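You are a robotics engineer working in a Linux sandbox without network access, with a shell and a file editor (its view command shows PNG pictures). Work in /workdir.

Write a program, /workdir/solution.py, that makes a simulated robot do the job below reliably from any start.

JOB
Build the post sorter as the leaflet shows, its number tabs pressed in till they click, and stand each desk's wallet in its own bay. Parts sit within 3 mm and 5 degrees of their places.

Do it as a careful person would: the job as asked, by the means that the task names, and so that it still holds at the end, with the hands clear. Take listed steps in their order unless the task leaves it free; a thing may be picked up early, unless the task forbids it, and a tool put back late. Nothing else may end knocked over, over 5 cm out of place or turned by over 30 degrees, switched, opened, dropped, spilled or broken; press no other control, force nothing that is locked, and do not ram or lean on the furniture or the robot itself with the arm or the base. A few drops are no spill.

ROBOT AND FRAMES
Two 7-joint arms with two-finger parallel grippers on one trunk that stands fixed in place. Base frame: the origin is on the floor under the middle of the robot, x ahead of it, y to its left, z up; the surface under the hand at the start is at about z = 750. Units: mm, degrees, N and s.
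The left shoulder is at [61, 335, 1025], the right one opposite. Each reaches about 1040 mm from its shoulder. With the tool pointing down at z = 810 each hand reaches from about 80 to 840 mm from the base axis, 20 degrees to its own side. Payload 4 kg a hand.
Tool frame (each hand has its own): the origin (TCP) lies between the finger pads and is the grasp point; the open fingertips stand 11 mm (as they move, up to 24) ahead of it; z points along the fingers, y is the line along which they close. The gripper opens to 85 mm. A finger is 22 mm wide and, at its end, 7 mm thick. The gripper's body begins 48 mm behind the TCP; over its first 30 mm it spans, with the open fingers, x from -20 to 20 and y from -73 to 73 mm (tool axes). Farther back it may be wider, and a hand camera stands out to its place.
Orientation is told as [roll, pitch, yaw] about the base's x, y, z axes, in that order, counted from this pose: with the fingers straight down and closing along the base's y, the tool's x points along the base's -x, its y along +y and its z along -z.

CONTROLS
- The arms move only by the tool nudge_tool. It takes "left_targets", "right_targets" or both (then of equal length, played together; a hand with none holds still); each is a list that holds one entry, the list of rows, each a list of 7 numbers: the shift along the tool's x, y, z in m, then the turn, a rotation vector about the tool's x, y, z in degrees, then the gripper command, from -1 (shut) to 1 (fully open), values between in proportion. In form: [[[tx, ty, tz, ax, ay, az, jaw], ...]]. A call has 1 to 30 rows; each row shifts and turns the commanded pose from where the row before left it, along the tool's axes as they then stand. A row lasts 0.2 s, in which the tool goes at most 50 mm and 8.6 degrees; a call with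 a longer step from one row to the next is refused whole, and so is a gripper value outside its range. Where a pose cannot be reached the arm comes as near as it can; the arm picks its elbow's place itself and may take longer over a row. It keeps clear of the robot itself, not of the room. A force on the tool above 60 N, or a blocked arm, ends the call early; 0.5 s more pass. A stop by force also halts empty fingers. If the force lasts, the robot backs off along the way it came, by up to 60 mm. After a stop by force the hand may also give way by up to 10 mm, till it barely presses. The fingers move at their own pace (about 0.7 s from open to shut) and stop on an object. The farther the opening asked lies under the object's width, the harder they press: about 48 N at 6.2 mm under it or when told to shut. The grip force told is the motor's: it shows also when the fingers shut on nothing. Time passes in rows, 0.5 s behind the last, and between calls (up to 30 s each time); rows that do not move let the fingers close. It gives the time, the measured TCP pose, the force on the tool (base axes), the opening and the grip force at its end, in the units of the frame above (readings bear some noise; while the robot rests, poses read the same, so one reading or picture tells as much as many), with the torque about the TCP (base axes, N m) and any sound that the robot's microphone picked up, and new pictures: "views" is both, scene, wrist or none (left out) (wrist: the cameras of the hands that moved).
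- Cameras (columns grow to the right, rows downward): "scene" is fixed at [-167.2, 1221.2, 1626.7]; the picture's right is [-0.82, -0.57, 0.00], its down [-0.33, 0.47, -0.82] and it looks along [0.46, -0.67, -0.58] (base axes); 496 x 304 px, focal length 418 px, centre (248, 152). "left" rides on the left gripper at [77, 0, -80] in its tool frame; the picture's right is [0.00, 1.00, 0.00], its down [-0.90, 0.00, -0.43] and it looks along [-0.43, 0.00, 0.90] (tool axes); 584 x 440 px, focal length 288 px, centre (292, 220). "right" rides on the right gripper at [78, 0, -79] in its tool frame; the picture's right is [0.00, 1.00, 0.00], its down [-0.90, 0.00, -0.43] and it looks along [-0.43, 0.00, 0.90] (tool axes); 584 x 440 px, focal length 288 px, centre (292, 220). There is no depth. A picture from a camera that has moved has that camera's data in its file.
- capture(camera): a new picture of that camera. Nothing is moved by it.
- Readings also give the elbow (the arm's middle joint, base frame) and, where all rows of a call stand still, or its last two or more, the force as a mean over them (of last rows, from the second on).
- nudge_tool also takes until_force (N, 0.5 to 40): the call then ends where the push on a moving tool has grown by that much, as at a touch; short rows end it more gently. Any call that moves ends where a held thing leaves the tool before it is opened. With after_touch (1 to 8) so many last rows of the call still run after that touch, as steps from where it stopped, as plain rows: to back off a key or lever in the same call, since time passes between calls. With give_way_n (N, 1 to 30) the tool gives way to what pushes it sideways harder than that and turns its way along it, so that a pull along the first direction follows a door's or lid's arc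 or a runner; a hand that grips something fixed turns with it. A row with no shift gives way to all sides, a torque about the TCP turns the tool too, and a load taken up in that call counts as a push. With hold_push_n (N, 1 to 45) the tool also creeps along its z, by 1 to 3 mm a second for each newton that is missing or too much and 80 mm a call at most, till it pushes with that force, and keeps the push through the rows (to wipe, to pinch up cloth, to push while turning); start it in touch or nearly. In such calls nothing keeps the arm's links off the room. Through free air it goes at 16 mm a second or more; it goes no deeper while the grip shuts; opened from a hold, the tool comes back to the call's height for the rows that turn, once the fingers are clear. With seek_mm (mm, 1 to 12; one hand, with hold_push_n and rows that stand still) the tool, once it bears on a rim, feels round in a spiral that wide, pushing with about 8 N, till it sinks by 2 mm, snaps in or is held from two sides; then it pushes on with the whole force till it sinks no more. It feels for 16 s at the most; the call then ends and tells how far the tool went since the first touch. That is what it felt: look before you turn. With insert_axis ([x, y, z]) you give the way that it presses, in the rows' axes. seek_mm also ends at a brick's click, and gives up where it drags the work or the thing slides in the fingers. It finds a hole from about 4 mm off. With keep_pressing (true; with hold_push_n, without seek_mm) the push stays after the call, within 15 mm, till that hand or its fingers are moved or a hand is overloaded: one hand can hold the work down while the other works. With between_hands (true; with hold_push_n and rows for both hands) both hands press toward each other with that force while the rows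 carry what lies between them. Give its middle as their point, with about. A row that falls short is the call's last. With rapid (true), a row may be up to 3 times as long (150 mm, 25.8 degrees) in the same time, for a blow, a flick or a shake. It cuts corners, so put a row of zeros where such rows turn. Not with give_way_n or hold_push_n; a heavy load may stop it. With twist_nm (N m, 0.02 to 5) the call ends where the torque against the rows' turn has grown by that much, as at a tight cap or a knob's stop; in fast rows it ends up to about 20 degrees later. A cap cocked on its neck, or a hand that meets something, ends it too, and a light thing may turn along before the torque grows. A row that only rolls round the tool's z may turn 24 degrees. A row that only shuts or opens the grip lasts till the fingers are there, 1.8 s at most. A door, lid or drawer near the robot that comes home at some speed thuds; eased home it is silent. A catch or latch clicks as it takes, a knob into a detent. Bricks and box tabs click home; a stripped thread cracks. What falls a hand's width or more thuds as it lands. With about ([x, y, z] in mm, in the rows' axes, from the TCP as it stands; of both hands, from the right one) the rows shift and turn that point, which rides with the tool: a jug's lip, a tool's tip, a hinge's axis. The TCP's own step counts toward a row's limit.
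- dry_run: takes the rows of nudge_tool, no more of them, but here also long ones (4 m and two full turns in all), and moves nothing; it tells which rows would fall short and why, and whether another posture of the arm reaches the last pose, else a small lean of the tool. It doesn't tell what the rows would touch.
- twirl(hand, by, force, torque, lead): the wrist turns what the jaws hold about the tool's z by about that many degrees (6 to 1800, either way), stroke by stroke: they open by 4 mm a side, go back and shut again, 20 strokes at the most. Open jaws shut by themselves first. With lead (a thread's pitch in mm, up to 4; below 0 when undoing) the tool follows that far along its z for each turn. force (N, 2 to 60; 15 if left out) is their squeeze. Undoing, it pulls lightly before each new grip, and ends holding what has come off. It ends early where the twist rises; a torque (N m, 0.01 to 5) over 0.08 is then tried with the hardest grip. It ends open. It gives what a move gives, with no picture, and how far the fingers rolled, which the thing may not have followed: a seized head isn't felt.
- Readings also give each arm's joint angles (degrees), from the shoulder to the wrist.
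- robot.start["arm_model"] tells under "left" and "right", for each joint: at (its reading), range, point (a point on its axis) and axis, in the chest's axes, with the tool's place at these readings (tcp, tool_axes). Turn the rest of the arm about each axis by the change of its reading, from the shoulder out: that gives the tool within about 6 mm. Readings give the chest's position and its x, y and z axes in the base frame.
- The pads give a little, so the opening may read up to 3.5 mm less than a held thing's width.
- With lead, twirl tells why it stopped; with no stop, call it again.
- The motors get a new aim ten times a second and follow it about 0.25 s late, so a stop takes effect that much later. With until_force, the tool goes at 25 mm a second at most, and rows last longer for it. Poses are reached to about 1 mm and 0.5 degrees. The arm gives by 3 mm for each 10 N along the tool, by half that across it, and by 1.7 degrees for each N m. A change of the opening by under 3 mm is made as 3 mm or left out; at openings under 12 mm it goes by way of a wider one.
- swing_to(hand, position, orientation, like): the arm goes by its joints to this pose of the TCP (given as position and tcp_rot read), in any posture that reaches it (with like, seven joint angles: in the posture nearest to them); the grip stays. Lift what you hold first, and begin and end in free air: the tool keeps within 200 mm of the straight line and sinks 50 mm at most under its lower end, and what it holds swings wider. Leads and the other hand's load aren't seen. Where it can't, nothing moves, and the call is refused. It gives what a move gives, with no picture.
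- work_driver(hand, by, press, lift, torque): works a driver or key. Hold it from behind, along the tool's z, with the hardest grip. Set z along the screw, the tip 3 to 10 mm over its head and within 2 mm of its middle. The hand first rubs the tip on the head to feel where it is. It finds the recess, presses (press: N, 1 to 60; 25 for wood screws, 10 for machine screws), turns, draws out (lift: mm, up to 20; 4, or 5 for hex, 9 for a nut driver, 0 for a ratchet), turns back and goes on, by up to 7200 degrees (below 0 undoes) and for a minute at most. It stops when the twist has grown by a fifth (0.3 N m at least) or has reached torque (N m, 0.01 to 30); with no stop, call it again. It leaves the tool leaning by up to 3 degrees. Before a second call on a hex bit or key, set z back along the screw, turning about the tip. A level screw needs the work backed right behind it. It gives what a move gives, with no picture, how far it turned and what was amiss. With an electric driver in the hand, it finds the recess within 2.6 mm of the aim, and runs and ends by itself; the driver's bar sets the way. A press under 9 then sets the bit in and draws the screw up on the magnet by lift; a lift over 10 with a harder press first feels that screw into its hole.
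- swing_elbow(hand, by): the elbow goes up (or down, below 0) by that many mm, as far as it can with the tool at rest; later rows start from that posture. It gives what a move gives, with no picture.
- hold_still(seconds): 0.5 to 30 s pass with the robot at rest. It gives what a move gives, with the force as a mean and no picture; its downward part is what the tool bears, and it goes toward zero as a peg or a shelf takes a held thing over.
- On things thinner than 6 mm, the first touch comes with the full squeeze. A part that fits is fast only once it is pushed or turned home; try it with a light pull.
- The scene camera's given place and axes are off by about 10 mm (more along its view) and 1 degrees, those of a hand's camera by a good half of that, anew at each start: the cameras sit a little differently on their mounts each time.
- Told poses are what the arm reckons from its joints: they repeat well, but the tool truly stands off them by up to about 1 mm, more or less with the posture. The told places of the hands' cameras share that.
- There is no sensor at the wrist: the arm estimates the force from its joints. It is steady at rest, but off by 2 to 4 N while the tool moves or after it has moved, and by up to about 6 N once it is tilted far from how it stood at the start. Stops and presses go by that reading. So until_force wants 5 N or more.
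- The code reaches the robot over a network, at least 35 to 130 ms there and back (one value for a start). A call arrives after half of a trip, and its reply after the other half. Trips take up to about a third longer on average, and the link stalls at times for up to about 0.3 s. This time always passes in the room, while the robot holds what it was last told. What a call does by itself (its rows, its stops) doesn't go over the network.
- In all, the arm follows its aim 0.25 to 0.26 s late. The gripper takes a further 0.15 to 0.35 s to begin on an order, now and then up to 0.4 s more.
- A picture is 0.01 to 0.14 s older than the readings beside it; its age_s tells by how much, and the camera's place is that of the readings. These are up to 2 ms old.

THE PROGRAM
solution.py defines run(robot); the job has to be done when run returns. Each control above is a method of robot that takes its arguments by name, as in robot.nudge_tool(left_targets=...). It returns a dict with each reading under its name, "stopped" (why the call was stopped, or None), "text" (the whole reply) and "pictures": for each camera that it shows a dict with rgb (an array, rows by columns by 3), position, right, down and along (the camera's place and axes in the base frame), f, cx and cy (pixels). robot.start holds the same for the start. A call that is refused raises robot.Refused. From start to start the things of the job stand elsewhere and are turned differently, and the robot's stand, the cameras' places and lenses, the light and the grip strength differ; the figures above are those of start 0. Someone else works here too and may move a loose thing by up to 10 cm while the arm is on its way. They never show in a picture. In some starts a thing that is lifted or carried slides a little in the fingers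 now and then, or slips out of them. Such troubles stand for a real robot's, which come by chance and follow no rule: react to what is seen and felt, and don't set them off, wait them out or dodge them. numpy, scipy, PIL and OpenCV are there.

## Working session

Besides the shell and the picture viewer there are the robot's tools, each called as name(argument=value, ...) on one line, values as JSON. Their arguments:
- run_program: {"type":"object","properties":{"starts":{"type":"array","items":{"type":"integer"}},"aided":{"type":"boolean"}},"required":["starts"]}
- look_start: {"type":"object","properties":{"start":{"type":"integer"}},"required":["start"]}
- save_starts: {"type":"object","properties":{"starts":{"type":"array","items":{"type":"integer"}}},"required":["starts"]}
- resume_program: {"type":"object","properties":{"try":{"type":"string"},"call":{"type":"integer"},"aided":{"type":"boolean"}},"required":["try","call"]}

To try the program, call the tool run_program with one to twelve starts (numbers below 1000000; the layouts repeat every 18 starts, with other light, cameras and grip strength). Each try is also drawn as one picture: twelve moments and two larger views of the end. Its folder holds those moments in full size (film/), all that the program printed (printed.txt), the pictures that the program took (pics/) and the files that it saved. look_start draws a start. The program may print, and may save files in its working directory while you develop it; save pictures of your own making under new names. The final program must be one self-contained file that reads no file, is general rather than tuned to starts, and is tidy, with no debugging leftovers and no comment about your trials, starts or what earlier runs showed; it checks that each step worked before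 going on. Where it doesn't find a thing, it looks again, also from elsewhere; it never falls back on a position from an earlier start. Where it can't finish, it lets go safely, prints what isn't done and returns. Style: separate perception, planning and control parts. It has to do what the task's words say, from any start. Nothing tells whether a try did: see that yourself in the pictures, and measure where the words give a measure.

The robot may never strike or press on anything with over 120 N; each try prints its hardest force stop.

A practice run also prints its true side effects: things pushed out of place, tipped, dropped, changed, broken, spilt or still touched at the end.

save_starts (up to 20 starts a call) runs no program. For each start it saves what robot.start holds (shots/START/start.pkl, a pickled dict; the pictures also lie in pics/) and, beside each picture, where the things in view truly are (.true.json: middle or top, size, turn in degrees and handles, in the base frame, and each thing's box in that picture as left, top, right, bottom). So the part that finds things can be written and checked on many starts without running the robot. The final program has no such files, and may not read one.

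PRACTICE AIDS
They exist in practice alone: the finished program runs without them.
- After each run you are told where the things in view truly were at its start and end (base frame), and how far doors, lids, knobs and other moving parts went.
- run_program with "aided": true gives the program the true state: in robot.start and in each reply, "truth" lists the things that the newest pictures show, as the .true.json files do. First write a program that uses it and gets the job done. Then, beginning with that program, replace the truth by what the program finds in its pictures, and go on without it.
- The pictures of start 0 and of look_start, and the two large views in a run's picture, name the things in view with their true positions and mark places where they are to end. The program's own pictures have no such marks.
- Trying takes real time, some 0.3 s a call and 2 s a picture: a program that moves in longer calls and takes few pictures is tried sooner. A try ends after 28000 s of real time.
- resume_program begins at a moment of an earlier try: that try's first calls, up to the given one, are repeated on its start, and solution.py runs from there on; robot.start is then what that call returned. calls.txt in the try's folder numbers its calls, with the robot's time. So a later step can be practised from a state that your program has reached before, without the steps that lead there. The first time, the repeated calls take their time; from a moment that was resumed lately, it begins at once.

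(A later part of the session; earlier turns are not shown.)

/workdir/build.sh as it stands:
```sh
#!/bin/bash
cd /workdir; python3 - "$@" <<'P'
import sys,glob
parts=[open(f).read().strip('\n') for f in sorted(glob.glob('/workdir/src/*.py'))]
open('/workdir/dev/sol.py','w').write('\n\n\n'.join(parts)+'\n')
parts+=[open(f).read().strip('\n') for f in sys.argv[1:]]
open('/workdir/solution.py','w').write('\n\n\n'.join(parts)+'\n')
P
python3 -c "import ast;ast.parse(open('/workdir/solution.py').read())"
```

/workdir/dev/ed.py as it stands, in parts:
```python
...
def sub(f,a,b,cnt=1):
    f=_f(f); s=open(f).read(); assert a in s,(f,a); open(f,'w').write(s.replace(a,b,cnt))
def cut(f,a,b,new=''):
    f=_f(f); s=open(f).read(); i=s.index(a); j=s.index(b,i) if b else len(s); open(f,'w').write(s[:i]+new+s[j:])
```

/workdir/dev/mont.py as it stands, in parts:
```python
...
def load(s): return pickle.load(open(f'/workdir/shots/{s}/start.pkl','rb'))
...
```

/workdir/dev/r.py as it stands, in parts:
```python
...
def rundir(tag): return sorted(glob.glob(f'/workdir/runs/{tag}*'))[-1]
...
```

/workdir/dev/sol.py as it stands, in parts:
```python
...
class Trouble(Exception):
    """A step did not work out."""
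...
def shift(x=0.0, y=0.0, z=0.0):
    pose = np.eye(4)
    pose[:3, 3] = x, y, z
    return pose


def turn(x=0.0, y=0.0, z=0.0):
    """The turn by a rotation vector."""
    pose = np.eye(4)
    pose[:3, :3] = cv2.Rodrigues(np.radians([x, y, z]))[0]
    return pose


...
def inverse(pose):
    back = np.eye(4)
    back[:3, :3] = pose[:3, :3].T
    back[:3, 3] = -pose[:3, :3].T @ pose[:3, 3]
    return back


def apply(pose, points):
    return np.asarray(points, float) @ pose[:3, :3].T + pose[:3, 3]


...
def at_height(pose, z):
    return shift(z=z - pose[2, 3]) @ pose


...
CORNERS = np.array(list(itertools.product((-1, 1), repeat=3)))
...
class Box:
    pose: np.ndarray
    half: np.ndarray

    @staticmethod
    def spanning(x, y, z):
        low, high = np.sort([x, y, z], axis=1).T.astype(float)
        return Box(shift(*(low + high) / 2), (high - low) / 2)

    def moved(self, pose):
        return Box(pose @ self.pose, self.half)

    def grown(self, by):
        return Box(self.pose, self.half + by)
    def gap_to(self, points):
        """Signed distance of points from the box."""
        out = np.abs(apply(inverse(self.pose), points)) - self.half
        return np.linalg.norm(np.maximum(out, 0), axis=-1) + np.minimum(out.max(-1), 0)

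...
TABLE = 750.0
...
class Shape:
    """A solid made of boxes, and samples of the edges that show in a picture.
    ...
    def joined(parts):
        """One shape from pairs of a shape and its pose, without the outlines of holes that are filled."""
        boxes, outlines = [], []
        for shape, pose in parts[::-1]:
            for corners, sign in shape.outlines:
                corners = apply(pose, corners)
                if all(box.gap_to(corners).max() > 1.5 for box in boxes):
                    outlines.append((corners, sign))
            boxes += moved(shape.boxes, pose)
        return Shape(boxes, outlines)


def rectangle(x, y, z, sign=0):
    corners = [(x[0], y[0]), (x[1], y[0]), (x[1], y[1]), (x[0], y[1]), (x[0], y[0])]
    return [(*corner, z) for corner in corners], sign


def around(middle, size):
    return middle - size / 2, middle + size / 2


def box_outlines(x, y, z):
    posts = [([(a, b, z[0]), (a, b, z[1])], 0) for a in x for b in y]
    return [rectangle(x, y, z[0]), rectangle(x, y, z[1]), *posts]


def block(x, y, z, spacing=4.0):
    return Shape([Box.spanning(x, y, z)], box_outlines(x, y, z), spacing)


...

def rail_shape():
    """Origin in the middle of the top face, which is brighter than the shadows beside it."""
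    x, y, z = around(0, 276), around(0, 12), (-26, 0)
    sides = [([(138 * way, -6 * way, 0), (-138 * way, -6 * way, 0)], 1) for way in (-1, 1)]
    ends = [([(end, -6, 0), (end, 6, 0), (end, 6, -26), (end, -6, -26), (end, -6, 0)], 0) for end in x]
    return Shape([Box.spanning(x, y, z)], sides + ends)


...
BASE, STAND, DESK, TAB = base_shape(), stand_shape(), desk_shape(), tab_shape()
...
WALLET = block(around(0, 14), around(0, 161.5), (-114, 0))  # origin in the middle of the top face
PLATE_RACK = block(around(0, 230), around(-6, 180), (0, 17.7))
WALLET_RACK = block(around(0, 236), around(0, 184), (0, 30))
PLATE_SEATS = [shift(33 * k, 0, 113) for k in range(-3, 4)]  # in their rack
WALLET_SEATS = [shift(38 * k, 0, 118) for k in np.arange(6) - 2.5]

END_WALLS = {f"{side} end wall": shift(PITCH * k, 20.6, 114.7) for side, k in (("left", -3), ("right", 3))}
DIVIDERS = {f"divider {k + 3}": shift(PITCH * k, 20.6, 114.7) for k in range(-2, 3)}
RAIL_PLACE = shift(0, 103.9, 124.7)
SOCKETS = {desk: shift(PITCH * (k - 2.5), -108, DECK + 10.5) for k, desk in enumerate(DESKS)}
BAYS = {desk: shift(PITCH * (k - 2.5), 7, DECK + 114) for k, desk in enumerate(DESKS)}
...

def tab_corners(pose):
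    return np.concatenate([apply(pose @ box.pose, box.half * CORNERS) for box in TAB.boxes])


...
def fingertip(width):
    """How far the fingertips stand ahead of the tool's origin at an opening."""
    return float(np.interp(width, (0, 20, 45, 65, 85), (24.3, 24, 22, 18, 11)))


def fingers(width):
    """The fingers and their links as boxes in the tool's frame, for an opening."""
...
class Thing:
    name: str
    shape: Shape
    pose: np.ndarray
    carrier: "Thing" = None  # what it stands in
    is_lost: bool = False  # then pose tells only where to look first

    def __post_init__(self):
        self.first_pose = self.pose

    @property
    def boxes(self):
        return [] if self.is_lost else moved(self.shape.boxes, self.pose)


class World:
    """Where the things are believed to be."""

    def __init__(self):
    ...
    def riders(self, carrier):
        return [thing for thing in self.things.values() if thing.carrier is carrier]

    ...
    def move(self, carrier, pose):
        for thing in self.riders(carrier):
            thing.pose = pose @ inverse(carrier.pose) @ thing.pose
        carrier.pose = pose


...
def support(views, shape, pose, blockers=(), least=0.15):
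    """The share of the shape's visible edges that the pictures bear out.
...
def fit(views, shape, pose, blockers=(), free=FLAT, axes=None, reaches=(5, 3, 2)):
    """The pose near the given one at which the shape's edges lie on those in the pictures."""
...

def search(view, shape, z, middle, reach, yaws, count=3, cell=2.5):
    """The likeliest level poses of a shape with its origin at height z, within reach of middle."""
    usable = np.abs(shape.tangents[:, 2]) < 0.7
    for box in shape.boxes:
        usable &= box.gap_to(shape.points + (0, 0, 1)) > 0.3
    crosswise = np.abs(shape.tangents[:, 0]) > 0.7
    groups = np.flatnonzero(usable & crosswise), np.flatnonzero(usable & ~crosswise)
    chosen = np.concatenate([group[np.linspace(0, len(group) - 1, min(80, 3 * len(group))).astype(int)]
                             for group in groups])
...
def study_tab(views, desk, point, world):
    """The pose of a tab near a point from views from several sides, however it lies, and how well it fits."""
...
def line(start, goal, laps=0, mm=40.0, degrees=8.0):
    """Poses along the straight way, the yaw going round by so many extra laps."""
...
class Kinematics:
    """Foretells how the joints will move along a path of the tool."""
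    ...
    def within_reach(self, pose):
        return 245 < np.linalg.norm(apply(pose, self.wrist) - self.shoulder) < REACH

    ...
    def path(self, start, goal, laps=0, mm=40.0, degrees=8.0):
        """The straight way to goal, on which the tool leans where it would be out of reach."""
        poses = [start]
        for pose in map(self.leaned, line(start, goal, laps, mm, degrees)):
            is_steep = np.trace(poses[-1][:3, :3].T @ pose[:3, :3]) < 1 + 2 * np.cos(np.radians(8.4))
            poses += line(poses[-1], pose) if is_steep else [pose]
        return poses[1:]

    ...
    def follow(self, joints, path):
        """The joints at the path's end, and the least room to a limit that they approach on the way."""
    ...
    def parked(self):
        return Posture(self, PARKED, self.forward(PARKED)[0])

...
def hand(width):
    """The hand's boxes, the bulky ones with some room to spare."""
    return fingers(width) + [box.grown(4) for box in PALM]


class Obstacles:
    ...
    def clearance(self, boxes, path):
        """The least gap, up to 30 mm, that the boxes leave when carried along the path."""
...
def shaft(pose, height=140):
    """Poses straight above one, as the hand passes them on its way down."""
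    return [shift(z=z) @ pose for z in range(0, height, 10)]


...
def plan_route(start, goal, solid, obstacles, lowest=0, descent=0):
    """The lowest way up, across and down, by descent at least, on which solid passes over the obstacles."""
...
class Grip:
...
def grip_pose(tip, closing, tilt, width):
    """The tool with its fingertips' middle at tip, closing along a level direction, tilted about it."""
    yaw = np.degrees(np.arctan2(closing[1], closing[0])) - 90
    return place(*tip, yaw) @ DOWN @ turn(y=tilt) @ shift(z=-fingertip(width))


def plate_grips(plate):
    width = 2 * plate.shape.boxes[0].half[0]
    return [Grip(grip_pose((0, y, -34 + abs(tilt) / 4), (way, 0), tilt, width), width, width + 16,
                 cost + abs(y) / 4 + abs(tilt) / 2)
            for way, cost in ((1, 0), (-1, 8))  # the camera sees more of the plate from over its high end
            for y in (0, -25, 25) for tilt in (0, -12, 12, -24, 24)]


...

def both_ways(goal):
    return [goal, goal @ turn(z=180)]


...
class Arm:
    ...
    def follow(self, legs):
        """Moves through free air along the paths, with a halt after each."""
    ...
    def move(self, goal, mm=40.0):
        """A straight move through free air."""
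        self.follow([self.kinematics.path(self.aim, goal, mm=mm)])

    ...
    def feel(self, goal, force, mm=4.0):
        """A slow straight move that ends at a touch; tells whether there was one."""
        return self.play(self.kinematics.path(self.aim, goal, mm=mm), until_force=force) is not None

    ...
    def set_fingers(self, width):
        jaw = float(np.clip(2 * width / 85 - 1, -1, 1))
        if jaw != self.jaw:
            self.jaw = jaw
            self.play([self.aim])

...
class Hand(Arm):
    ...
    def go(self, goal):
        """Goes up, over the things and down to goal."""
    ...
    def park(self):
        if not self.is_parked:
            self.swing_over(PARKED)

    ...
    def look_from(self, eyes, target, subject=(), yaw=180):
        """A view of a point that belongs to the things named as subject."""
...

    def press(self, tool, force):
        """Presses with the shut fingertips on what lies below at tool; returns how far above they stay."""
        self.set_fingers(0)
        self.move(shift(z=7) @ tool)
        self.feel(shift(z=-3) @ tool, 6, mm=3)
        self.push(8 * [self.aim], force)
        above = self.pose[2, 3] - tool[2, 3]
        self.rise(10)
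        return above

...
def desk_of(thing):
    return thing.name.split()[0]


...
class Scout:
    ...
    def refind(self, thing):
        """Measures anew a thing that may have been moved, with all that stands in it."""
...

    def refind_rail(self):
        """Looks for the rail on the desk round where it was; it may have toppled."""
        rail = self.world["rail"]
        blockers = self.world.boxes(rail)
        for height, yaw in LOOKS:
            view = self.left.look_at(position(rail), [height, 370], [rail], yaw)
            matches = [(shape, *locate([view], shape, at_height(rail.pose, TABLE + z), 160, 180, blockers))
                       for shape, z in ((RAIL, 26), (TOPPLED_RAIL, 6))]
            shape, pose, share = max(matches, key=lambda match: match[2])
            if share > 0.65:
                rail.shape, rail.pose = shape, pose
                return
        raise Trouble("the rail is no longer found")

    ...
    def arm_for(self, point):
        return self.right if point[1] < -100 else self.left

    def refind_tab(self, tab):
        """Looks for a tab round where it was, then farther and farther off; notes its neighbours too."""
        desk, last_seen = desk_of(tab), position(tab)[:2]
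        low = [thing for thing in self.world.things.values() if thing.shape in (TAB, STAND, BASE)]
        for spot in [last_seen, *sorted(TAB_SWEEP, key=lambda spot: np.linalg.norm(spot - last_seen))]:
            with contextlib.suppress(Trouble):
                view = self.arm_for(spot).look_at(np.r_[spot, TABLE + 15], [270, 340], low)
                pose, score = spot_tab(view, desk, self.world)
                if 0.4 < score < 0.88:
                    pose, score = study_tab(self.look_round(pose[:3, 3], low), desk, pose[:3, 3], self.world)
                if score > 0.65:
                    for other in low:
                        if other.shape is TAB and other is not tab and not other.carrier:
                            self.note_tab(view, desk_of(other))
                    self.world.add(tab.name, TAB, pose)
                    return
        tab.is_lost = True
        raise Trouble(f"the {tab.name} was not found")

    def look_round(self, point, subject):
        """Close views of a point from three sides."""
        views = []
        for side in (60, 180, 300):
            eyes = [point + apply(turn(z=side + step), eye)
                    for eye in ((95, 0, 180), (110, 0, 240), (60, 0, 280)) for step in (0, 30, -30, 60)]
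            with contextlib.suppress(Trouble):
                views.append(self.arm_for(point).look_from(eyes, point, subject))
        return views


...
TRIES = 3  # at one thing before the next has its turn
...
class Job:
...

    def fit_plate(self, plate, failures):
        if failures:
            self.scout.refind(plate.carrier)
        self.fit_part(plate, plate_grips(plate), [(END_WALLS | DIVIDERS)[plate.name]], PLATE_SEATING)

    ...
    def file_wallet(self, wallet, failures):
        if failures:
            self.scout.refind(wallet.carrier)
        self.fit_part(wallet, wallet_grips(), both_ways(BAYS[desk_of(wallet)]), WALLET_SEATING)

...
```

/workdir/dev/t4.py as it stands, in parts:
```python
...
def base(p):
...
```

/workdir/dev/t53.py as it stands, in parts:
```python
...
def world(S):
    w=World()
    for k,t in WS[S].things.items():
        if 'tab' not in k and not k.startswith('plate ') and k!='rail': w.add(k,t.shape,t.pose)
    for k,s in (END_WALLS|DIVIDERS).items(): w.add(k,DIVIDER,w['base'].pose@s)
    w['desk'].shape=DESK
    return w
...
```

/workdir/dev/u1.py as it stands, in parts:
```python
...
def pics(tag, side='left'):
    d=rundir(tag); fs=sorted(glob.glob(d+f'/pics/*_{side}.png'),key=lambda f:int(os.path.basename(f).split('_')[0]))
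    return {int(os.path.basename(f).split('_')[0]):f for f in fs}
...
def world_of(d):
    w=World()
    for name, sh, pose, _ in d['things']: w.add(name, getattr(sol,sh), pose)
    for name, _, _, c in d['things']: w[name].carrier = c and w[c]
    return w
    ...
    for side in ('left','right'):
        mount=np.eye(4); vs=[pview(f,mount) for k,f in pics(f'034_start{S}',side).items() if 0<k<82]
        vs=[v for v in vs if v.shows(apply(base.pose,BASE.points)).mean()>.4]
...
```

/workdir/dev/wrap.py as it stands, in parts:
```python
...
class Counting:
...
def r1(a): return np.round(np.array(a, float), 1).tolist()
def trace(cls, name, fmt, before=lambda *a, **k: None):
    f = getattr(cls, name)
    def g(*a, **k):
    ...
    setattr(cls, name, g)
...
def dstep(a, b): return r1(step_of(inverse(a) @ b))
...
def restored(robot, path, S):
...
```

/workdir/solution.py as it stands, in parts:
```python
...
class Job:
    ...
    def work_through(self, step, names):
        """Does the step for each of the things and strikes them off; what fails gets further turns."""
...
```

View /workdir/v/a.png

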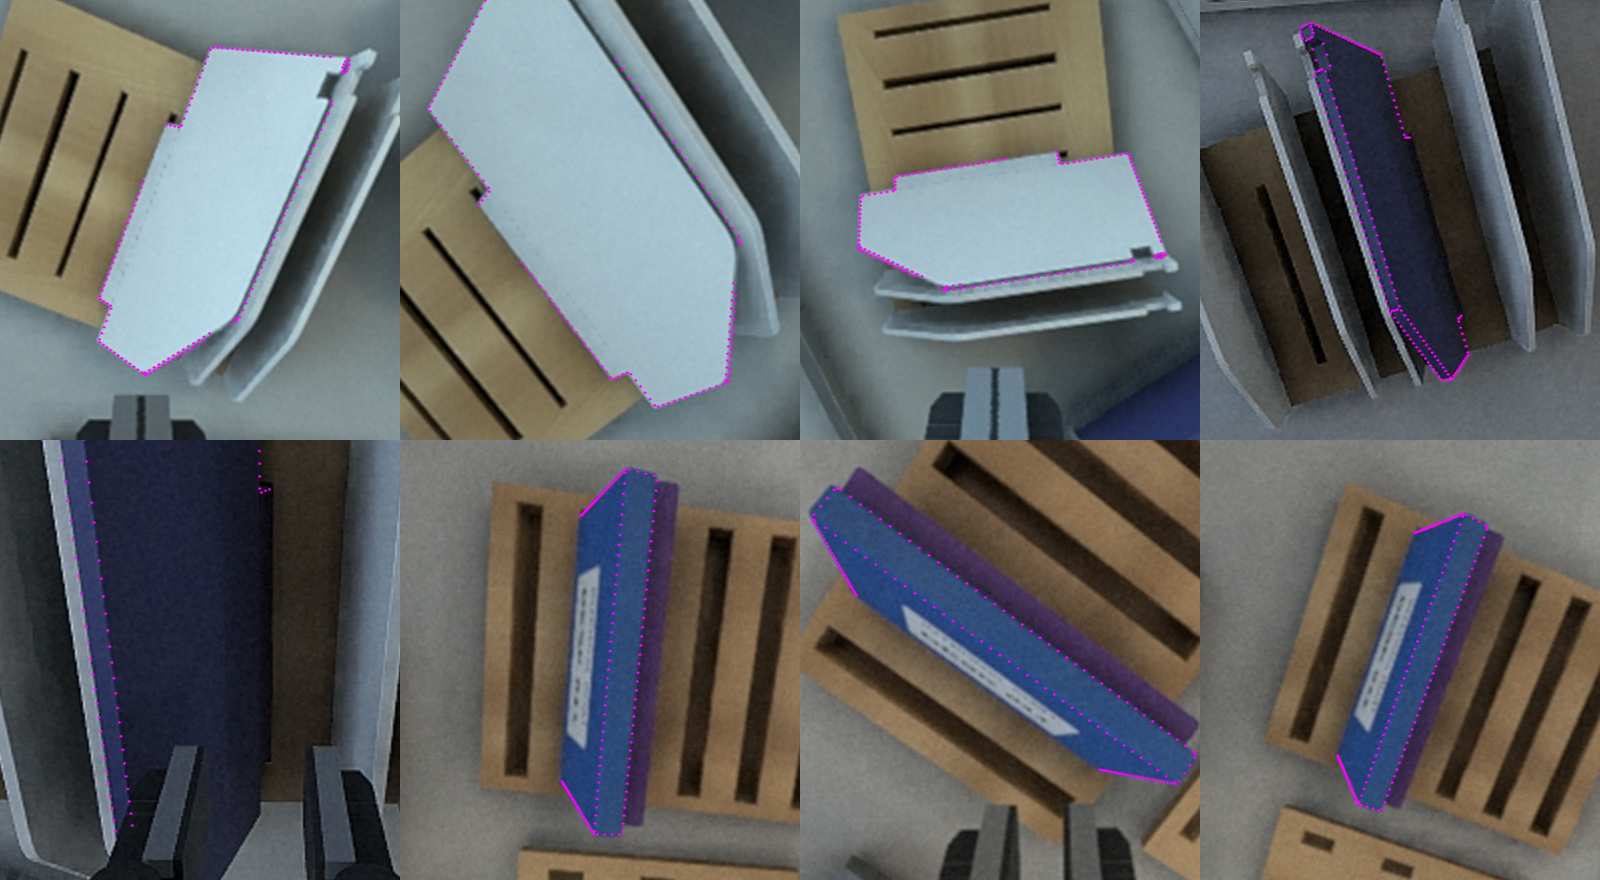

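```bash
cd /workdir && cat ed.py && cat > /tmp/e13.py <<'E'
from ed import *
# shapes
sub('10','''                if all(box.gap_to(corners).max() > 1.5 for box in boxes):''','''                if all(box.gap_to(corners).max() > 4 for box in boxes):''')
sub('10','''    @staticmethod
    def joined(parts):''','''    @property
    def size(self):
        return np.ptp(np.concatenate([box.corners for box in self.boxes]), axis=0)

    @staticmethod
    def joined(parts):''')
sub('00','''    def moved(self, pose):
        return Box(pose @ self.pose, self.half)
''','''    @property
    def corners(self):
        return apply(self.pose, self.half * CORNERS)

    def moved(self, pose):
        return Box(pose @ self.pose, self.half)
''')
sub('10','''    return np.concatenate([apply(pose @ box.pose, box.half * CORNERS) for box in TAB.boxes])''','''    return np.concatenate([box.corners for box in moved(TAB.boxes, pose)])''')
sub('10','''def rail_shape():''','''def whole_plate_shape(plate):
    """A wall with its lower edges too, which show from the side."""
    run = ((96.3, 0), (96.3, -94), (47.5, -94), (47.5, -109), (-71.5, -109), (-71.5, -94), (-96.5, -94),
           (-96.5, -45.6))
    lower = [([(side, y, z) for y, z in run], 0) for side in around(0, plate.size[0])]
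    return Shape(plate.boxes, plate.outlines + lower)


def rack_shape(x, y, top, seats, slot_width, slot_y):
    """Origin on the table."""
    slots = [rectangle(around(seat[0, 3], slot_width), slot_y, top, 1) for seat in seats]
    return Shape([Box.spanning(x, y, (0, top))], box_outlines(x, y, (0, top)) + slots)


def rail_shape():''')
sub('10','''def block(x, y, z, spacing=4.0):
    return Shape([Box.spanning(x, y, z)], box_outlines(x, y, z), spacing)
''','''def block(x, y, z):
    return Shape([Box.spanning(x, y, z)], box_outlines(x, y, z))
''')
sub('10','''PLATE_RACK = block(around(0, 230), around(-6, 180), (0, 17.7))
WALLET_RACK = block(around(0, 236), around(0, 184), (0, 30))
PLATE_SEATS = [shift(33 * k, 0, 113) for k in range(-3, 4)]  # in their rack
WALLET_SEATS = [shift(38 * k, 0, 118) for k in np.arange(6) - 2.5]
''','''PLATE_SEATS = [shift(33 * k, 0, 113) for k in range(-3, 4)]  # in their rack
WALLET_SEATS = [shift(38 * k, 0, 118) for k in np.arange(6) - 2.5]
PLATE_RACK = rack_shape(around(0, 230), around(-6, 180), 17.7, PLATE_SEATS, 5.6, (-72.5, 51))
WALLET_RACK = rack_shape(around(0, 236), around(0, 184), 30, WALLET_SEATS, 15.5, around(0, 166))
''')
sub('10','''def tab_corners(pose):''','''def lean_of(pose):
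    """How far a wall or a wallet leans to its side."""
    return np.degrees(np.arctan2(-pose[2, 0], pose[2, 2]))


def tab_corners(pose):''')
sub('10','''    @property
    def boxes(self):
        return [] if self.is_lost''','''    @property
    def home(self):
        """Its seat in the rack that it came in."""
        return self.carrier.pose @ inverse(self.carrier.first_pose) @ self.first_pose

    @property
    def boxes(self):
        return [] if self.is_lost''')
# perception
sub('20','''def search(view, shape, z''','''def study_part(views, part, blockers):
    """The best pose of a wall or a wallet that has come down anyhow at its slot, and its support."""
    shape = WALLET if part.shape is WALLET else whole_plate_shape(part.shape)
    top, home = shift(z=shape.size[2]), part.home
    foot = home @ inverse(top)
    on_rim = at_height(foot, TABLE + part.carrier.shape.size[2] - 3)

    def ranked(guesses):
        poses = [fit(views, shape, guess, blockers, range(6), home) for guess in guesses]
        return sorted(((pose, support(views, shape, pose, blockers, least=0.6)) for pose in poses),
                      key=lambda match: -match[1])

    matches = ranked([on_rim @ turn(y=lean) @ top for lean in range(-69, 70, 3)]
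                     + [foot @ shift(z=1.4 * abs(pitch)) @ turn(pitch, lean) @ top
                        for pitch in range(-9, 10, 3) for lean in range(-6, 7, 3)])
    return ranked([pose @ shift(0, y, z) for pose, _ in matches[:3]
                   for y in range(-14, 15, 7) for z in (-7, 0, 7)])[0]


def search(view, shape, z''')
# planning
sub('32','''    width = 2 * plate.shape.boxes[0].half[0]
    return [Grip(grip_pose((0, y, -34''','''    width, balance = plate.shape.size[0], 4  # where along its top edge it hangs level
    return [Grip(grip_pose((0, balance + y, -34''')
sub('32','''def both_ways(goal):''','''def plan_tipping(start, part, world):
    """A way to get the open fingers round a leaning wall or wallet and guide it upright over its slot.

    Returns steps, each a pose of the tool and the opening from there on, or None.
    """
    thickness, length, height = part.shape.size
    lean, kinematics = lean_of(part.pose), start.kinematics
    foot = part.pose @ shift(z=-height) @ turn(y=-lean)
    everything, others = Obstacles(world.boxes()), Obstacles(world.boxes(part))

    def steps_for(spot, way, tilt, spare):
        steps = []
        for angle in np.linspace(lean, 0, 6):
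            opening = (thickness + 22 * abs(np.sin(np.radians(angle)))) / np.cos(np.radians(angle)) + spare
            grip = grip_pose(apply(turn(y=angle), spot) - (0, 0, 9), (way, 0), tilt, opening)
            steps.append((foot @ grip, min(round(opening), 85)))
        over_slot, back = at_height(part.home, foot[2, 3]) @ grip, shift(z=-35)
        return [(steps[0][0] @ back, steps[0][1]), *steps[:-1], (foot @ grip, thickness - 4),
                (over_slot, thickness + 10), (over_slot @ back, thickness + 10)]

    spots = [((0, end * (length / 2 - 2), z), end * tilt)
             for end in (-1, 1) for z in range(32, 100, 8) for tilt in (25, 35, 45, 60)]
    spots += [((0, y, height - 4), tilt) for y in (0, -45, 45) for tilt in (0, -15, 15)]
    options = []
    for (spot, tilt), way, spare in itertools.product(spots, (-1, 1), (4, 8, 12)):
        steps = steps_for(spot, way, -way * tilt, spare)
        if (min(box.gap_to(spot) for box in part.shape.boxes) < 0
                and all(kinematics.within_reach(tool) for tool, _ in steps)):
            (outside, opening), (inside, _) = steps[:2]
            gap = everything.clearance(hand(opening), [inside, *shaft(outside)])
            if gap > 0 and all(others.clearance(hand(width), [tool]) > 0 for tool, width in steps):
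                options.append((4 * max(4 - gap, 0) + max(70 - spot[2], 0) / 5 + abs(tilt) / 10, steps))
    for _, steps in sorted(options, key=lambda option: option[0]):
        there = plan_route(start, steps[0][0], hand(steps[0][1]), everything)
        if min(there.room, kinematics.follow(there.end.joints, [tool for tool, _ in steps])[1]) > 5:
            return steps
    return None


def both_ways(goal):''')
# control
sub('40','''    def press(self, tool, force):''','''    def guide(self, thing, steps):
        """Feels its way through steps of a pose and an opening, with a thing between the fingers."""
        start, opening = steps[0]
        self.set_fingers(opening)
        self.go(start)
        for tool, width in steps[1:]:
            if self.feel(tool, 12):
                self.set_fingers(max(self.width, thing.shape.size[0] + 6))
                self.move(self.aim @ shift(z=-35))
                raise Trouble(f"the fingers met something at the {thing.name}")
            self.set_fingers(width)

    def press(self, tool, force):''')
# looking
sub('45','''    def refind_rail(self):''','''    def refind_in_rack(self, part):
        """Measures from three sides how a wall or a wallet stands; searches its rack if that has gone."""
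        rack = part.carrier
        for _ in range(2):
            views = self.look_round(self.left, apply(part.home, (0, 0, -50)), self.world.riders(rack), 1.35)
            blockers = self.world.boxes(rack, part)
            rack_pose = fit(views, rack.shape, rack.pose, blockers)
            if support(views, rack.shape, rack_pose, blockers) > 0.5:
                self.world.move(rack, rack_pose)
                pose, share = study_part(views, part, self.world.boxes(part))
                if share > 0.65:
                    part.pose = pose
                    return
            self.refind(rack)
        raise Trouble(f"the {part.name} is no longer found")

    def refind_rail(self):''')
sub('45','''                    pose, score = study_tab(self.look_round(pose[:3, 3], low), desk, pose[:3, 3], self.world)
''','''                    views = self.look_round(self.arm_for(pose[:3, 3]), pose[:3, 3], low)
                    pose, score = study_tab(views, desk, pose[:3, 3], self.world)
''')
sub('45','''    def look_round(self, point, subject):''','''    def look_round(self, arm, point, subject, scale=1.0):''')
sub('45','''[point + apply(turn(z=side + step), eye)''','''[point + scale * apply(turn(z=side + step), eye)''')
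sub('45','''views.append(self.arm_for(point).look_from(eyes, point, subject))''','''views.append(arm.look_from(eyes, point, subject))''')
# job
sub('50','''    def fit_plate(self, plate, failures):
        if failures:
            self.scout.refind(plate.carrier)
''','''    def recover(self, part):
        """Finds a wall or a wallet again; one that leans on its neighbour in the rack is tipped back up."""
        if part.carrier.shape is BASE:
            return self.scout.refind(part.carrier)
        for _ in range(TRIES):
            self.scout.refind_in_rack(part)
            if abs(lean_of(part.pose)) < 9:
                return
            self.left.park()
            if not (steps := plan_tipping(self.left.posture, part, self.world)):
                break
            self.left.guide(part, steps)
        raise Trouble(f"the {part.name} cannot be stood up")

    def fit_plate(self, plate, failures):
        if failures:
            self.recover(plate)
''')
sub('50','''            self.scout.refind(wallet.carrier)''','''            self.recover(wallet)''')
E
PYTHONPATH=/workdir:$PYTHONPATH python3 /tmp/e13.py && ./build.sh && grep -n "block(" src/*.py; grep -n "half \* CORNERS" src/*.py
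cat > dev/u4.py <<'E'
from u1 import *
import collections
def ck(L):
    for f in sorted(glob.glob('/workdir/runs/02[89]_*/ck_survey.pkl')):
        if int(f.split('start')[1].split('/')[0])%18==L: return world_of(pickle.load(open(f,'rb'))[1])
def scenario(L,kind,k,rng):
    w=ck(L); base=w['base']
    rack=w['rack of walls' if kind=='p' else 'rack of wallets']; rs=sorted(w.riders(rack),key=lambda t:(inverse(rack.pose)@t.pose)[0,3])
    while True:
        i=rng.integers(len(rs)); s=rng.choice([-1,1])
        if 0<=i+s*k<len(rs): break
    keep=[rs[i],rs[i+s*k]]; gone=[rs[i+s*j] for j in range(1,k)]; gone+=[r for r in rs if r not in keep and rng.random()<.4]
    if kind=='w':
        for n,p in (END_WALLS|DIVIDERS|{'rail':RAIL_PLACE}|{f'{d} tab':p for d,p in SOCKETS.items()}).items(): w[n].pose=base.pose@p; w[n].carrier=base
    for g in gone: g.pose=base.pose@((END_WALLS|DIVIDERS)[g.name] if kind=='p' else BAYS[desk_of(g)]); g.carrier=base
    part=rs[i]; H=part.shape.size[2]; lean=s*{'p':(20.3,41,63),'w':(19.5,38,60)}[kind][k-1]; up={'p':(9,12.5,14),'w':(20,25,28)}[kind][k-1]
    part.pose=part.home@shift(z=up-H)@turn(y=lean)@shift(z=H)
    return w,part
if __name__=='__main__':
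  rng=np.random.default_rng(int(sys.argv[1])); tot=collections.Counter()
  for L in range(18):
    st=pickle.load(open(f'/workdir/shots/{L}/start.pkl','rb')); K=[Kinematics(st,s) for s in ('left','right')]; out=[]; t=time.time()
    for kind in 'pw':
        for k in (1,2,3):
            w,part=scenario(L,kind,k,rng); txt='   ------------   '
            for a,kin in zip('LR',K):
                if steps:=plan_tipping(kin.parked(),part,w):
                    tool,op=steps[1]; loc=inverse(part.pose)@tool@shift(z=fingertip(op)); tot[kind,k,a]+=1
                    txt=f'{a} {loc[1,3]:3.0f},{loc[2,3]:3.0f} t{np.degrees(np.arccos(-tool[2,2])):2.0f} g{Obstacles(w.boxes()).clearance(hand(op),[tool]):.1f}'; break
            out.append(txt)
    print(f'{L:2}',' | '.join(out),round(time.time()-t),flush=True)
  print(sorted(tot.items()))
E
cd dev; python3 u4.py 0 2>&1 | head -30
```

```text
import glob
def _f(f): return '/workdir/'+f if '.' in f else glob.glob(f'/workdir/src/{f}*')[0]
def sub(f,a,b,cnt=1):
    f=_f(f); s=open(f).read(); assert a in s,(f,a); open(f,'w').write(s.replace(a,b,cnt))
def cut(f,a,b,new=''):
    f=_f(f); s=open(f).read(); i=s.index(a); j=s.index(b,i) if b else len(s); open(f,'w').write(s[:i]+new+s[j:])
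src/10_shapes.py:64:def block(x, y, z):
src/10_shapes.py:152:WALLET = block(around(0, 14), around(0, 161.5), (-114, 0))  # origin in the middle of the top face
src/00_head.py:103:        return apply(self.pose, self.half * CORNERS)
src/22_tabs.py:79:            corners = self.view.project(apply(pose @ box.pose, box.half * CORNERS))
 0    ------------    |    ------------    |    ------------    |    ------------    |    ------------    |    ------------    1
 1    ------------    |    ------------    |    ------------    |    ------------    |    ------------    |    ------------    1
 2    ------------    |    ------------    |    ------------    |    ------------    |    ------------    |    ------------    2
 3    ------------    |    ------------    |    ------------    |    ------------    |    ------------    |    ------------    2
 4    ------------    |    ------------    |    ------------    |    ------------    |    ------------    |    ------------    2
 5    ------------    |    ------------    |    ------------    |    ------------    |    ------------    |    ------------    2
 6    ------------    |    ------------    |    ------------    |    ------------    |    ------------    |    ------------    2
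 7    ------------    |    ------------    |    ------------    |    ------------    |    ------------    |    ------------    2
 8    ------------    |    ------------    |    ------------    |    ------------    |    ------------    |    ------------    2
 9    ------------    |    ------------    |    ------------    |    ------------    |    ------------    |    ------------    2
10    ------------    |    ------------    |    ------------    |    ------------    |    ------------    |    ------------    2
11    ------------    |    ------------    |    ------------    |    ------------    |    ------------    |    ------------    2
12    ------------    |    ------------    |    ------------    |    ------------    |    ------------    |    ------------    2
13    ------------    |    ------------    |    ------------    |    ------------    |    ------------    |    ------------    2
14    ------------    |    ------------    |    ------------    |    ------------    |    ------------    |    ------------    1
15    ------------    |    ------------    |    ------------    |    ------------    |    ------------    |    ------------    1
16    ------------    |    ------------    |    ------------    |    ------------    |    ------------    |    ------------    1
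17    ------------    |    ------------    |    ------------    |    ------------    |    ------------    |    ------------    2
[]
```

```bash
cd /workdir && cat > /tmp/e14.py <<'E'
from ed import *
sub('32','''        steps = steps_for(spot, way, -way * tilt, spare)
        if (min(box.gap_to(spot) for box in part.shape.boxes) < 0
''','''        steps = steps_for(spot, way, -way * tilt, spare)
        if (min(box.gap_to(spot) for box in moved(part.shape.boxes, shift(z=height))) < 0
''')
sub('22','apply(pose @ box.pose, box.half * CORNERS)','apply(pose, box.corners)')
E
PYTHONPATH=/workdir:$PYTHONPATH python3 /tmp/e14.py && ./build.sh; cd dev; python3 u4.py 0 2>&1 | head -30
```

```text
 0    ------------    | L -94,-76 t45 g3.6 | L -95,-65 t25 g3.4 | L   0,-12 t 0 g4.6 | L  79,-81 t45 g4.0 | L  79,-63 t45 g2.2 5
 1    ------------    | L -94,-76 t45 g3.6 | L   0, -8 t 0 g4.5 | L   0,-12 t 0 g4.6 | L -79,-81 t45 g4.0 | L -79,-63 t45 g2.2 5
 2    ------------    | L -94,-76 t45 g3.6 | L -94,-73 t35 g4.7 | L   0,-12 t 0 g4.6 | R -79,-81 t45 g4.0 | L -79,-63 t35 g0.8 6
 3    ------------    | L -94,-76 t45 g3.8 | L   0, -8 t 0 g4.5 | L  -0,-12 t 0 g4.6 | L -79,-81 t45 g4.0 | L -79,-63 t45 g2.2 5
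 4    ------------    | L -94,-76 t45 g3.8 | L -94,-73 t35 g4.7 | L   0,-12 t15 g5.6 | L  79,-81 t45 g4.0 | L  79,-63 t45 g2.2 5
 5    ------------    | L -94,-76 t45 g3.6 |    ------------    | L  45,-12 t 0 g4.6 | L  79,-81 t45 g4.0 | L  79,-63 t45 g2.2 6
 6    ------------    | L -94,-76 t45 g3.6 | L -95,-65 t25 g3.4 | L  -0,-12 t 0 g4.6 | L -79,-81 t45 g4.0 | L -79,-63 t45 g2.2 5
 7    ------------    | L -94,-76 t45 g3.6 | L -95,-73 t35 g5.3 | L   0,-12 t 0 g4.6 | L -79,-81 t45 g4.0 | L -79,-63 t45 g2.2 4
 8    ------------    |    ------------    | L   0, -8 t 0 g4.5 | L   0,-12 t 0 g4.6 | L -79,-81 t45 g4.0 | L -79,-63 t45 g2.2 5
 9    ------------    | L -94,-68 t35 g2.0 | L -95,-73 t35 g5.3 | L   0,-12 t 0 g4.6 | L -79,-81 t45 g4.0 | L -79,-63 t45 g2.2 4
10    ------------    |    ------------    | L   0, -8 t 0 g4.5 | L  -0,-12 t 0 g4.6 | L -79,-81 t45 g4.0 | L -79,-63 t45 g2.2 5
11    ------------    | L -94,-76 t45 g3.6 | L -95,-65 t25 g3.4 | L   0,-12 t 0 g4.6 | L -79,-81 t45 g4.0 | L -79,-63 t45 g2.2 6
12    ------------    | L -94,-76 t45 g3.6 | L   0, -8 t 0 g4.3 | L  -0,-12 t 0 g4.6 | L -79,-81 t45 g4.0 | L -79,-63 t45 g2.2 5
13    ------------    | L -94,-68 t35 g2.0 | L   0, -8 t 0 g4.3 | L   0,-12 t 0 g4.6 | L  79,-81 t45 g4.0 | L  79,-63 t45 g2.2 5
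14    ------------    | L -94,-76 t45 g3.6 | L  45, -8 t 0 g4.5 | L  -0,-12 t 0 g4.6 | L -79,-81 t45 g4.0 | L -79,-63 t45 g2.2 5
15    ------------    | L -94,-76 t45 g3.8 | L -95,-65 t25 g3.4 | L  -0,-12 t 0 g4.6 | L -79,-81 t45 g4.0 | L -79,-63 t45 g2.2 5
16    ------------    | L -94,-76 t45 g3.6 | L  -0, -8 t 0 g4.5 | L  45,-12 t 0 g4.6 | L  79,-81 t45 g4.0 | L  79,-63 t45 g2.2 5
17    ------------    | L -94,-68 t35 g2.5 | L   0, -8 t 0 g4.3 | L   0,-12 t15 g5.6 | L  79,-81 t45 g4.0 | L  79,-63 t45 g2.2 4
[(('p', 2, 'L'), 16), (('p', 3, 'L'), 17), (('w', 1, 'L'), 18), (('w', 2, 'L'), 17), (('w', 2, 'R'), 1), (('w', 3, 'L'), 18)]
```

```bash
cd /workdir && cat > /tmp/e15.py <<'E'
from ed import *
cut('32','def plan_tipping(','def both_ways(goal):','''def tipping_steps(part, spot, away, way, tilt, spare):
    """Steps, each a pose of the tool and the opening from there on, that stand a leaning part up.

    The open fingers come round it at a spot above its foot, swing it upright, pinch it, take it over
    its slot, and leave by the shift away.
    """
    thickness, _, height = part.shape.size
    foot = part.pose @ shift(z=-height) @ turn(y=-lean_of(part.pose))
    steps = []
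    for lean in np.linspace(lean_of(part.pose), 0, 6):
        opening = min((thickness + 22 * abs(np.sin(np.radians(lean)))) / np.cos(np.radians(lean)) + spare, 85)
        grip = grip_pose(apply(turn(y=lean), spot) - (0, 0, 9), (way, 0), way * tilt, opening)
        steps.append((foot @ grip, opening))
    over_slot, away = at_height(part.home, foot[2, 3]) @ grip, foot @ shift(*away) @ inverse(foot)
    return [(away @ steps[0][0], steps[0][1]), *steps[:-1], (foot @ grip, thickness - 4),
            (over_slot, thickness + 10), (away @ over_slot, thickness + 10)]


def plan_tipping(start, part, world):
    """The best steps for a wall or a wallet that leans on its neighbour, by its top or an end; or None."""
    _, length, height = part.shape.size
    outline = moved(part.shape.boxes, shift(z=height))
    kinematics, own, others = start.kinematics, Obstacles(part.boxes), Obstacles(world.boxes(part))
    entries = [((0, y, height - 4), (0, 0, 30), tilt) for y in (0, -45, 45) for tilt in (0, -15, 15)]
    entries += [((0, end * (length / 2 - 2), z), (0, end * 26, 0), -end * tilt)
                for end in (-1, 1) for z in range(20, 80, 4) for tilt in (20, 28, 36, 46, 60)]
    options = []
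    for (spot, away, tilt), way, spare in itertools.product(entries, (-1, 1), (3, 7, 12)):
        steps = tipping_steps(part, spot, away, way, tilt, spare)
        (outside, opening), (inside, _) = steps[:2]
        if min(box.gap_to(spot) for box in outline) < 0 and kinematics.within_reach(outside):
            way_in = line(outside, inside, mm=5)  # toward its end the finger may wedge the part up
            gap = min(own.clearance(hand(opening), way_in[:-2]),
                      others.clearance(hand(opening), way_in + shaft(outside)))
            if gap > 0:
                options.append((4 * max(4 - gap, 0) + max(70 - spot[2], 0) / 4 + abs(tilt) / 10, steps))
    for _, steps in sorted(options, key=lambda option: option[0]):
        legs = [(hand(width), line(a, b, mm=6)) for (a, width), (b, _) in itertools.pairwise(steps)]
        if all(others.clearance(solid, path) > 0 and kinematics.within_reach(path[-1]) for solid, path in legs):
            there = plan_route(start, steps[0][0], legs[0][0], Obstacles(world.boxes()))
            if min(there.room, kinematics.follow(there.end.joints, [tool for tool, _ in steps])[1]) > 3:
                return steps
    return None


''')
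cut('40','    def guide(self','    def press(self','''    def guide(self, thing, steps):
        """Feels its way through steps of a pose and an opening, with a thing between the fingers."""
        (outside, opening), (inside, _) = steps[:2]
        self.set_fingers(opening)
        self.go(outside)
        for tool, width in steps[1:]:
            if self.feel(tool, 10):
                self.set_fingers(max(self.width, thing.shape.size[0] + 6))
                self.move(outside @ inverse(inside) @ self.aim)
                raise Trouble(f"the fingers met something at the {thing.name}")
            self.set_fingers(width)

''')
E
PYTHONPATH=/workdir:$PYTHONPATH python3 /tmp/e15.py && ./build.sh; cd dev; sed -i 's/Obstacles(w.boxes()).clearance/Obstacles(w.boxes(part)).clearance/' u4.py; (python3 u4.py 1 > /tmp/o1 2>&1 &) ; python3 u4.py 0 2>&1 | head -30; sleep 20; tail -1 /tmp/o1
```

```text
 0 L -95,-97 t36 g3.2 | L -95,-68 t28 g3.8 | L -95,-57 t20 g4.6 | L   0,-12 t 0 g6.5 | L  79,-73 t36 g5.5 | L  79,-62 t36 g6.5 18
 1 L -94,-97 t36 g2.4 | L -95,-72 t36 g5.4 | L -95,-57 t20 g4.6 | L   0,-12 t 0 g6.5 | L -79,-73 t36 g5.5 | L -79,-62 t36 g6.5 15
 2 L -94,-97 t36 g3.2 | L -94,-72 t36 g5.4 | L -94,-61 t28 g5.0 | L   0,-12 t 0 g6.5 | L  79,-77 t28 g3.8 | L -79,-62 t36 g6.5 15
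 3 L -94,-97 t36 g3.2 | L -95,-72 t36 g5.1 | L -95,-57 t36 g4.6 | L  -0,-12 t 0 g6.5 | L -79,-73 t36 g5.5 | L -79,-62 t36 g6.5 14
 4 L -94,-97 t36 g2.3 | L -94,-72 t36 g5.1 | L -94,-61 t28 g5.0 | L  45,-12 t15 g6.5 | L  79,-73 t36 g5.5 | L  79,-62 t36 g6.5 14
 5 L -94,-97 t36 g2.4 | L -94,-68 t28 g3.8 |    ------------    | L  45,-12 t 0 g6.5 | L  79,-73 t36 g5.5 | L  79,-62 t36 g6.5 19
 6 L -94,-97 t36 g2.3 | L -95,-68 t28 g3.8 | L -94,-57 t20 g4.6 | L  -0,-12 t 0 g6.5 | L -79,-73 t36 g5.5 | L -79,-62 t36 g6.5 18
 7    ------------    | L -94,-68 t28 g3.8 | L -94,-57 t36 g4.6 | L   0,-12 t 0 g6.5 | L -79,-73 t36 g5.5 | L -79,-62 t36 g6.5 15
 8 L -94,-97 t36 g2.4 |    ------------    | L -94,-57 t20 g4.6 | L   0,-12 t 0 g6.5 | L -79,-73 t36 g5.5 | L -79,-62 t36 g6.5 16
 9 L -94,-97 t36 g3.2 | L -94,-72 t36 g5.1 | L -94,-57 t36 g4.6 | L   0,-12 t 0 g6.5 | L -79,-73 t36 g5.5 | L -79,-63 t36 g6.5 14
10 L -95,-97 t36 g3.2 |    ------------    |    ------------    | L  -0,-12 t 0 g6.5 | L -79,-73 t36 g5.5 | L -79,-63 t36 g6.5 21
11 L -95,-97 t36 g2.4 | L -95,-68 t28 g3.8 | L -95,-57 t20 g4.6 | L   0,-12 t 0 g6.5 | L -79,-73 t36 g5.5 | L -79,-62 t36 g6.5 19
12 L -94,-97 t36 g2.3 | L -94,-72 t36 g5.4 | L -95,-61 t28 g5.0 | L  -0,-12 t 0 g6.5 | L -79,-73 t36 g5.5 | L -79,-62 t36 g6.5 14
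13    ------------    | L -94,-72 t36 g5.1 | L -94,-61 t36 g5.0 | L   0,-12 t 0 g6.5 | L  79,-73 t36 g5.5 | L  79,-63 t36 g6.5 13
14 L -94,-97 t36 g2.3 | L -95,-72 t36 g5.4 | L -94,-57 t20 g4.6 | L  -0,-12 t 0 g6.5 | L -79,-73 t36 g5.5 | L -79,-62 t36 g6.5 16
15 L -95,-97 t36 g2.3 | L -94,-72 t36 g5.1 | L -95,-57 t20 g4.6 | L  -0,-12 t 0 g6.5 | L -79,-73 t36 g5.5 | L -79,-62 t36 g6.5 17
16    ------------    | L -94,-68 t28 g3.8 | L -95,-57 t20 g4.6 | L  45,-12 t 0 g6.5 | L  79,-73 t36 g5.5 | L  79,-62 t36 g6.5 15
17 L -94,-97 t36 g3.2 | L -94,-72 t36 g5.4 | L -94,-61 t36 g5.0 | L   0,-12 t15 g6.5 | L  79,-73 t36 g5.5 | L  79,-62 t36 g6.5 14
[(('p', 1, 'L'), 15), (('p', 2, 'L'), 16), (('p', 3, 'L'), 16), (('w', 1, 'L'), 18), (('w', 2, 'L'), 18), (('w', 3, 'L'), 18)]
[(('p', 1, 'L'), 16), (('p', 2, 'L'), 18), (('p', 3, 'L'), 18), (('w', 1, 'L'), 18), (('w', 2, 'L'), 18), (('w', 3, 'L'), 18)]
```

```bash
cd /workdir/dev && cat > /tmp/q.py <<'E'
from u1 import *
for S,n in ((89,135),(91,174),(85,731)):
    d=rundir(f'034_start{S}'); ns=sorted([k for s in ('left','right') for k in pics(f'034_start{S}',s) if k]); caps=[l.split()[0] for l in open(d+'/calls.txt') if 'capture' in l]
    print(S,len(ns),len(caps),caps[ns.index(n)])
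E
PYTHONPATH=/workdir/dev:$PYTHONPATH python3 /tmp/q.py
cat >> wrap.py <<'E'
def foot_of(p): H = shift(z=-p.shape.size[2]); return dstep(p.home @ H, p.pose @ H)
_sp = study_part
def study_part(views, part, b):
    t = time.time(); r = _sp(views, part, b); H = shift(z=-part.shape.size[2]); print(f'  {Counting.n} study_part {len(views)} views share {r[1]:.2f} foot {dstep(part.home @ H, r[0] @ H)} rack {support(views, part.carrier.shape, part.carrier.pose, [x for x in b if x.half[0] < 100] + moved(part.shape.boxes, r[0])):.2f} {dstep(part.carrier.first_pose, part.carrier.pose)} {time.time() - t:.0f}s'); return r
trace(Hand, 'guide', lambda r, b, s, th, st: f'{th.name} spot {r1((inverse(th.pose) @ st[1][0] @ shift(z=24))[:3, 3])} tilt {np.degrees(np.arccos(-st[0][0][2,2])):.0f} opening {st[0][1]:.0f}')
E
cat > m4.py <<'E'
def main(robot):
    p = robot.start['left_position']; S = 85 if p[1] < 200 else 89 if robot.start['time'] < 270 else 91
    job = restored(robot, f'/workdir/data/ck_{S}.pkl', S % 18); w = job.world; base = w['base']; Counting.limit = robot.start['time'] + 500
    for a in (job.left, job.right): a.aim = a.pose; a.jaw = 2 * a.width / 85 - 1
    if S == 91:
        ps = {n: w[n].pose for n in DIVIDERS}
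        for n, k in zip(DIVIDERS, (2, 5, 4, 3, 1)): w[n].pose = w[n].first_pose = ps[f'divider {k}']
    name = {85: 'blue wallet', 89: 'right end wall', 91: 'divider 3'}[S]
    seats = END_WALLS | DIVIDERS | {'rail': RAIL_PLACE} | {f'{d} tab': p for d, p in SOCKETS.items()} | {f'{d} wallet': p for d, p in BAYS.items()}
    while job.to_do[0] != name:
        n = job.to_do.pop(0); w[n].pose, w[n].carrier = base.pose @ seats[n], base
    step = job.file_wallet if S == 85 else job.fit_plate
    job.work_through(lambda t, f: step(t, f + 1), [name])
    job.work_through(step, {85: ['purple wallet'], 89: ['divider 1'], 91: ['divider 4']}[S])
E
cd ..; ./build.sh dev/wrap.py dev/m4.py
```

```text
89 44 44 111
91 112 112 149
85 198 198 678
```

resume_program(try="034_start89", call=110)

```text
start 89: the program ran to its end; ended at 377 s after 78 calls; force stops 0; side effects: none; picture: runs/035_start89/film.png
truly, at the start (base frame, mm): sorter base middle [580.0, 255.0, 766.0], turned 11.0 degrees; bay divider middle [574.0, 669.0, 809.0], turned -72.0 degrees; end wall middle [584.0, 637.0, 809.0], turned -72.0 degrees; bay divider middle [595.0, 606.0, 809.0], turned -72.0 degrees; bay divider middle [605.0, 575.0, 809.0], turned -72.0 degrees; end wall middle [615.0, 543.0, 809.0], turned -72.0 degrees; bay divider middle [626.0, 512.0, 809.0], turned -72.0 degrees; bay divider middle [636.0, 481.0, 809.0], turned -72.0 degrees; comb rail middle [405.0, 541.0, 763.0], turned 84.0 degrees; red post wallet middle [672.0, -58.0, 811.0], turned -99.0 degrees; orange post wallet middle [661.0, -133.0, 811.0], turned -99.0 degrees; yellow post wallet middle [690.0, 55.0, 811.0], turned -99.0 degrees; green post wallet middle [667.0, -96.0, 811.0],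 turned -99.0 degrees; blue post wallet middle [684.0, 17.0, 811.0], turned -99.0 degrees; purple post wallet middle [678.0, -20.0, 811.0], turned -99.0 degrees; red number tab middle [366.0, -100.0, 757.0], turned -117.0 degrees
truly, at the end (base frame, mm): sorter base middle [580.0, 255.0, 766.0], turned 11.0 degrees; bay divider middle [574.0, 668.0, 809.0], turned -72.0 degrees; end wall middle [453.0, 250.0, 811.0], turned 11.0 degrees; bay divider middle [595.0, 606.0, 809.0], turned -72.0 degrees; bay divider middle [494.0, 258.0, 811.0], turned 11.0 degrees; end wall middle [700.0, 299.0, 811.0], turned 11.0 degrees; bay divider middle [626.0, 512.0, 809.0], turned -72.0 degrees; bay divider middle [636.0, 480.0, 809.0], turned -72.0 degrees; comb rail middle [405.0, 541.0, 763.0], turned 84.0 degrees; red post wallet middle [672.0, -58.0, 811.0], turned -99.0 degrees; orange post wallet middle [661.0, -133.0, 811.0], turned -99.0 degrees; yellow post wallet middle [690.0, 55.0, 811.0], turned -99.0 degrees; green post wallet middle [667.0, -96.0, 811.0], turned -99.0 degrees; blue post wallet middle [684.0, 17.0, 811.0], turned -99.0 degrees; purple post wallet middle [678.0, -20.0, 811.0], turned -99.0 degrees; red number tab middle [366.0, -100.0, 757.0], turned -117.0 degrees

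real 221 calls 158 {'nudge_tool': 177, 'capture': 8, 'swing_to': 13}
```

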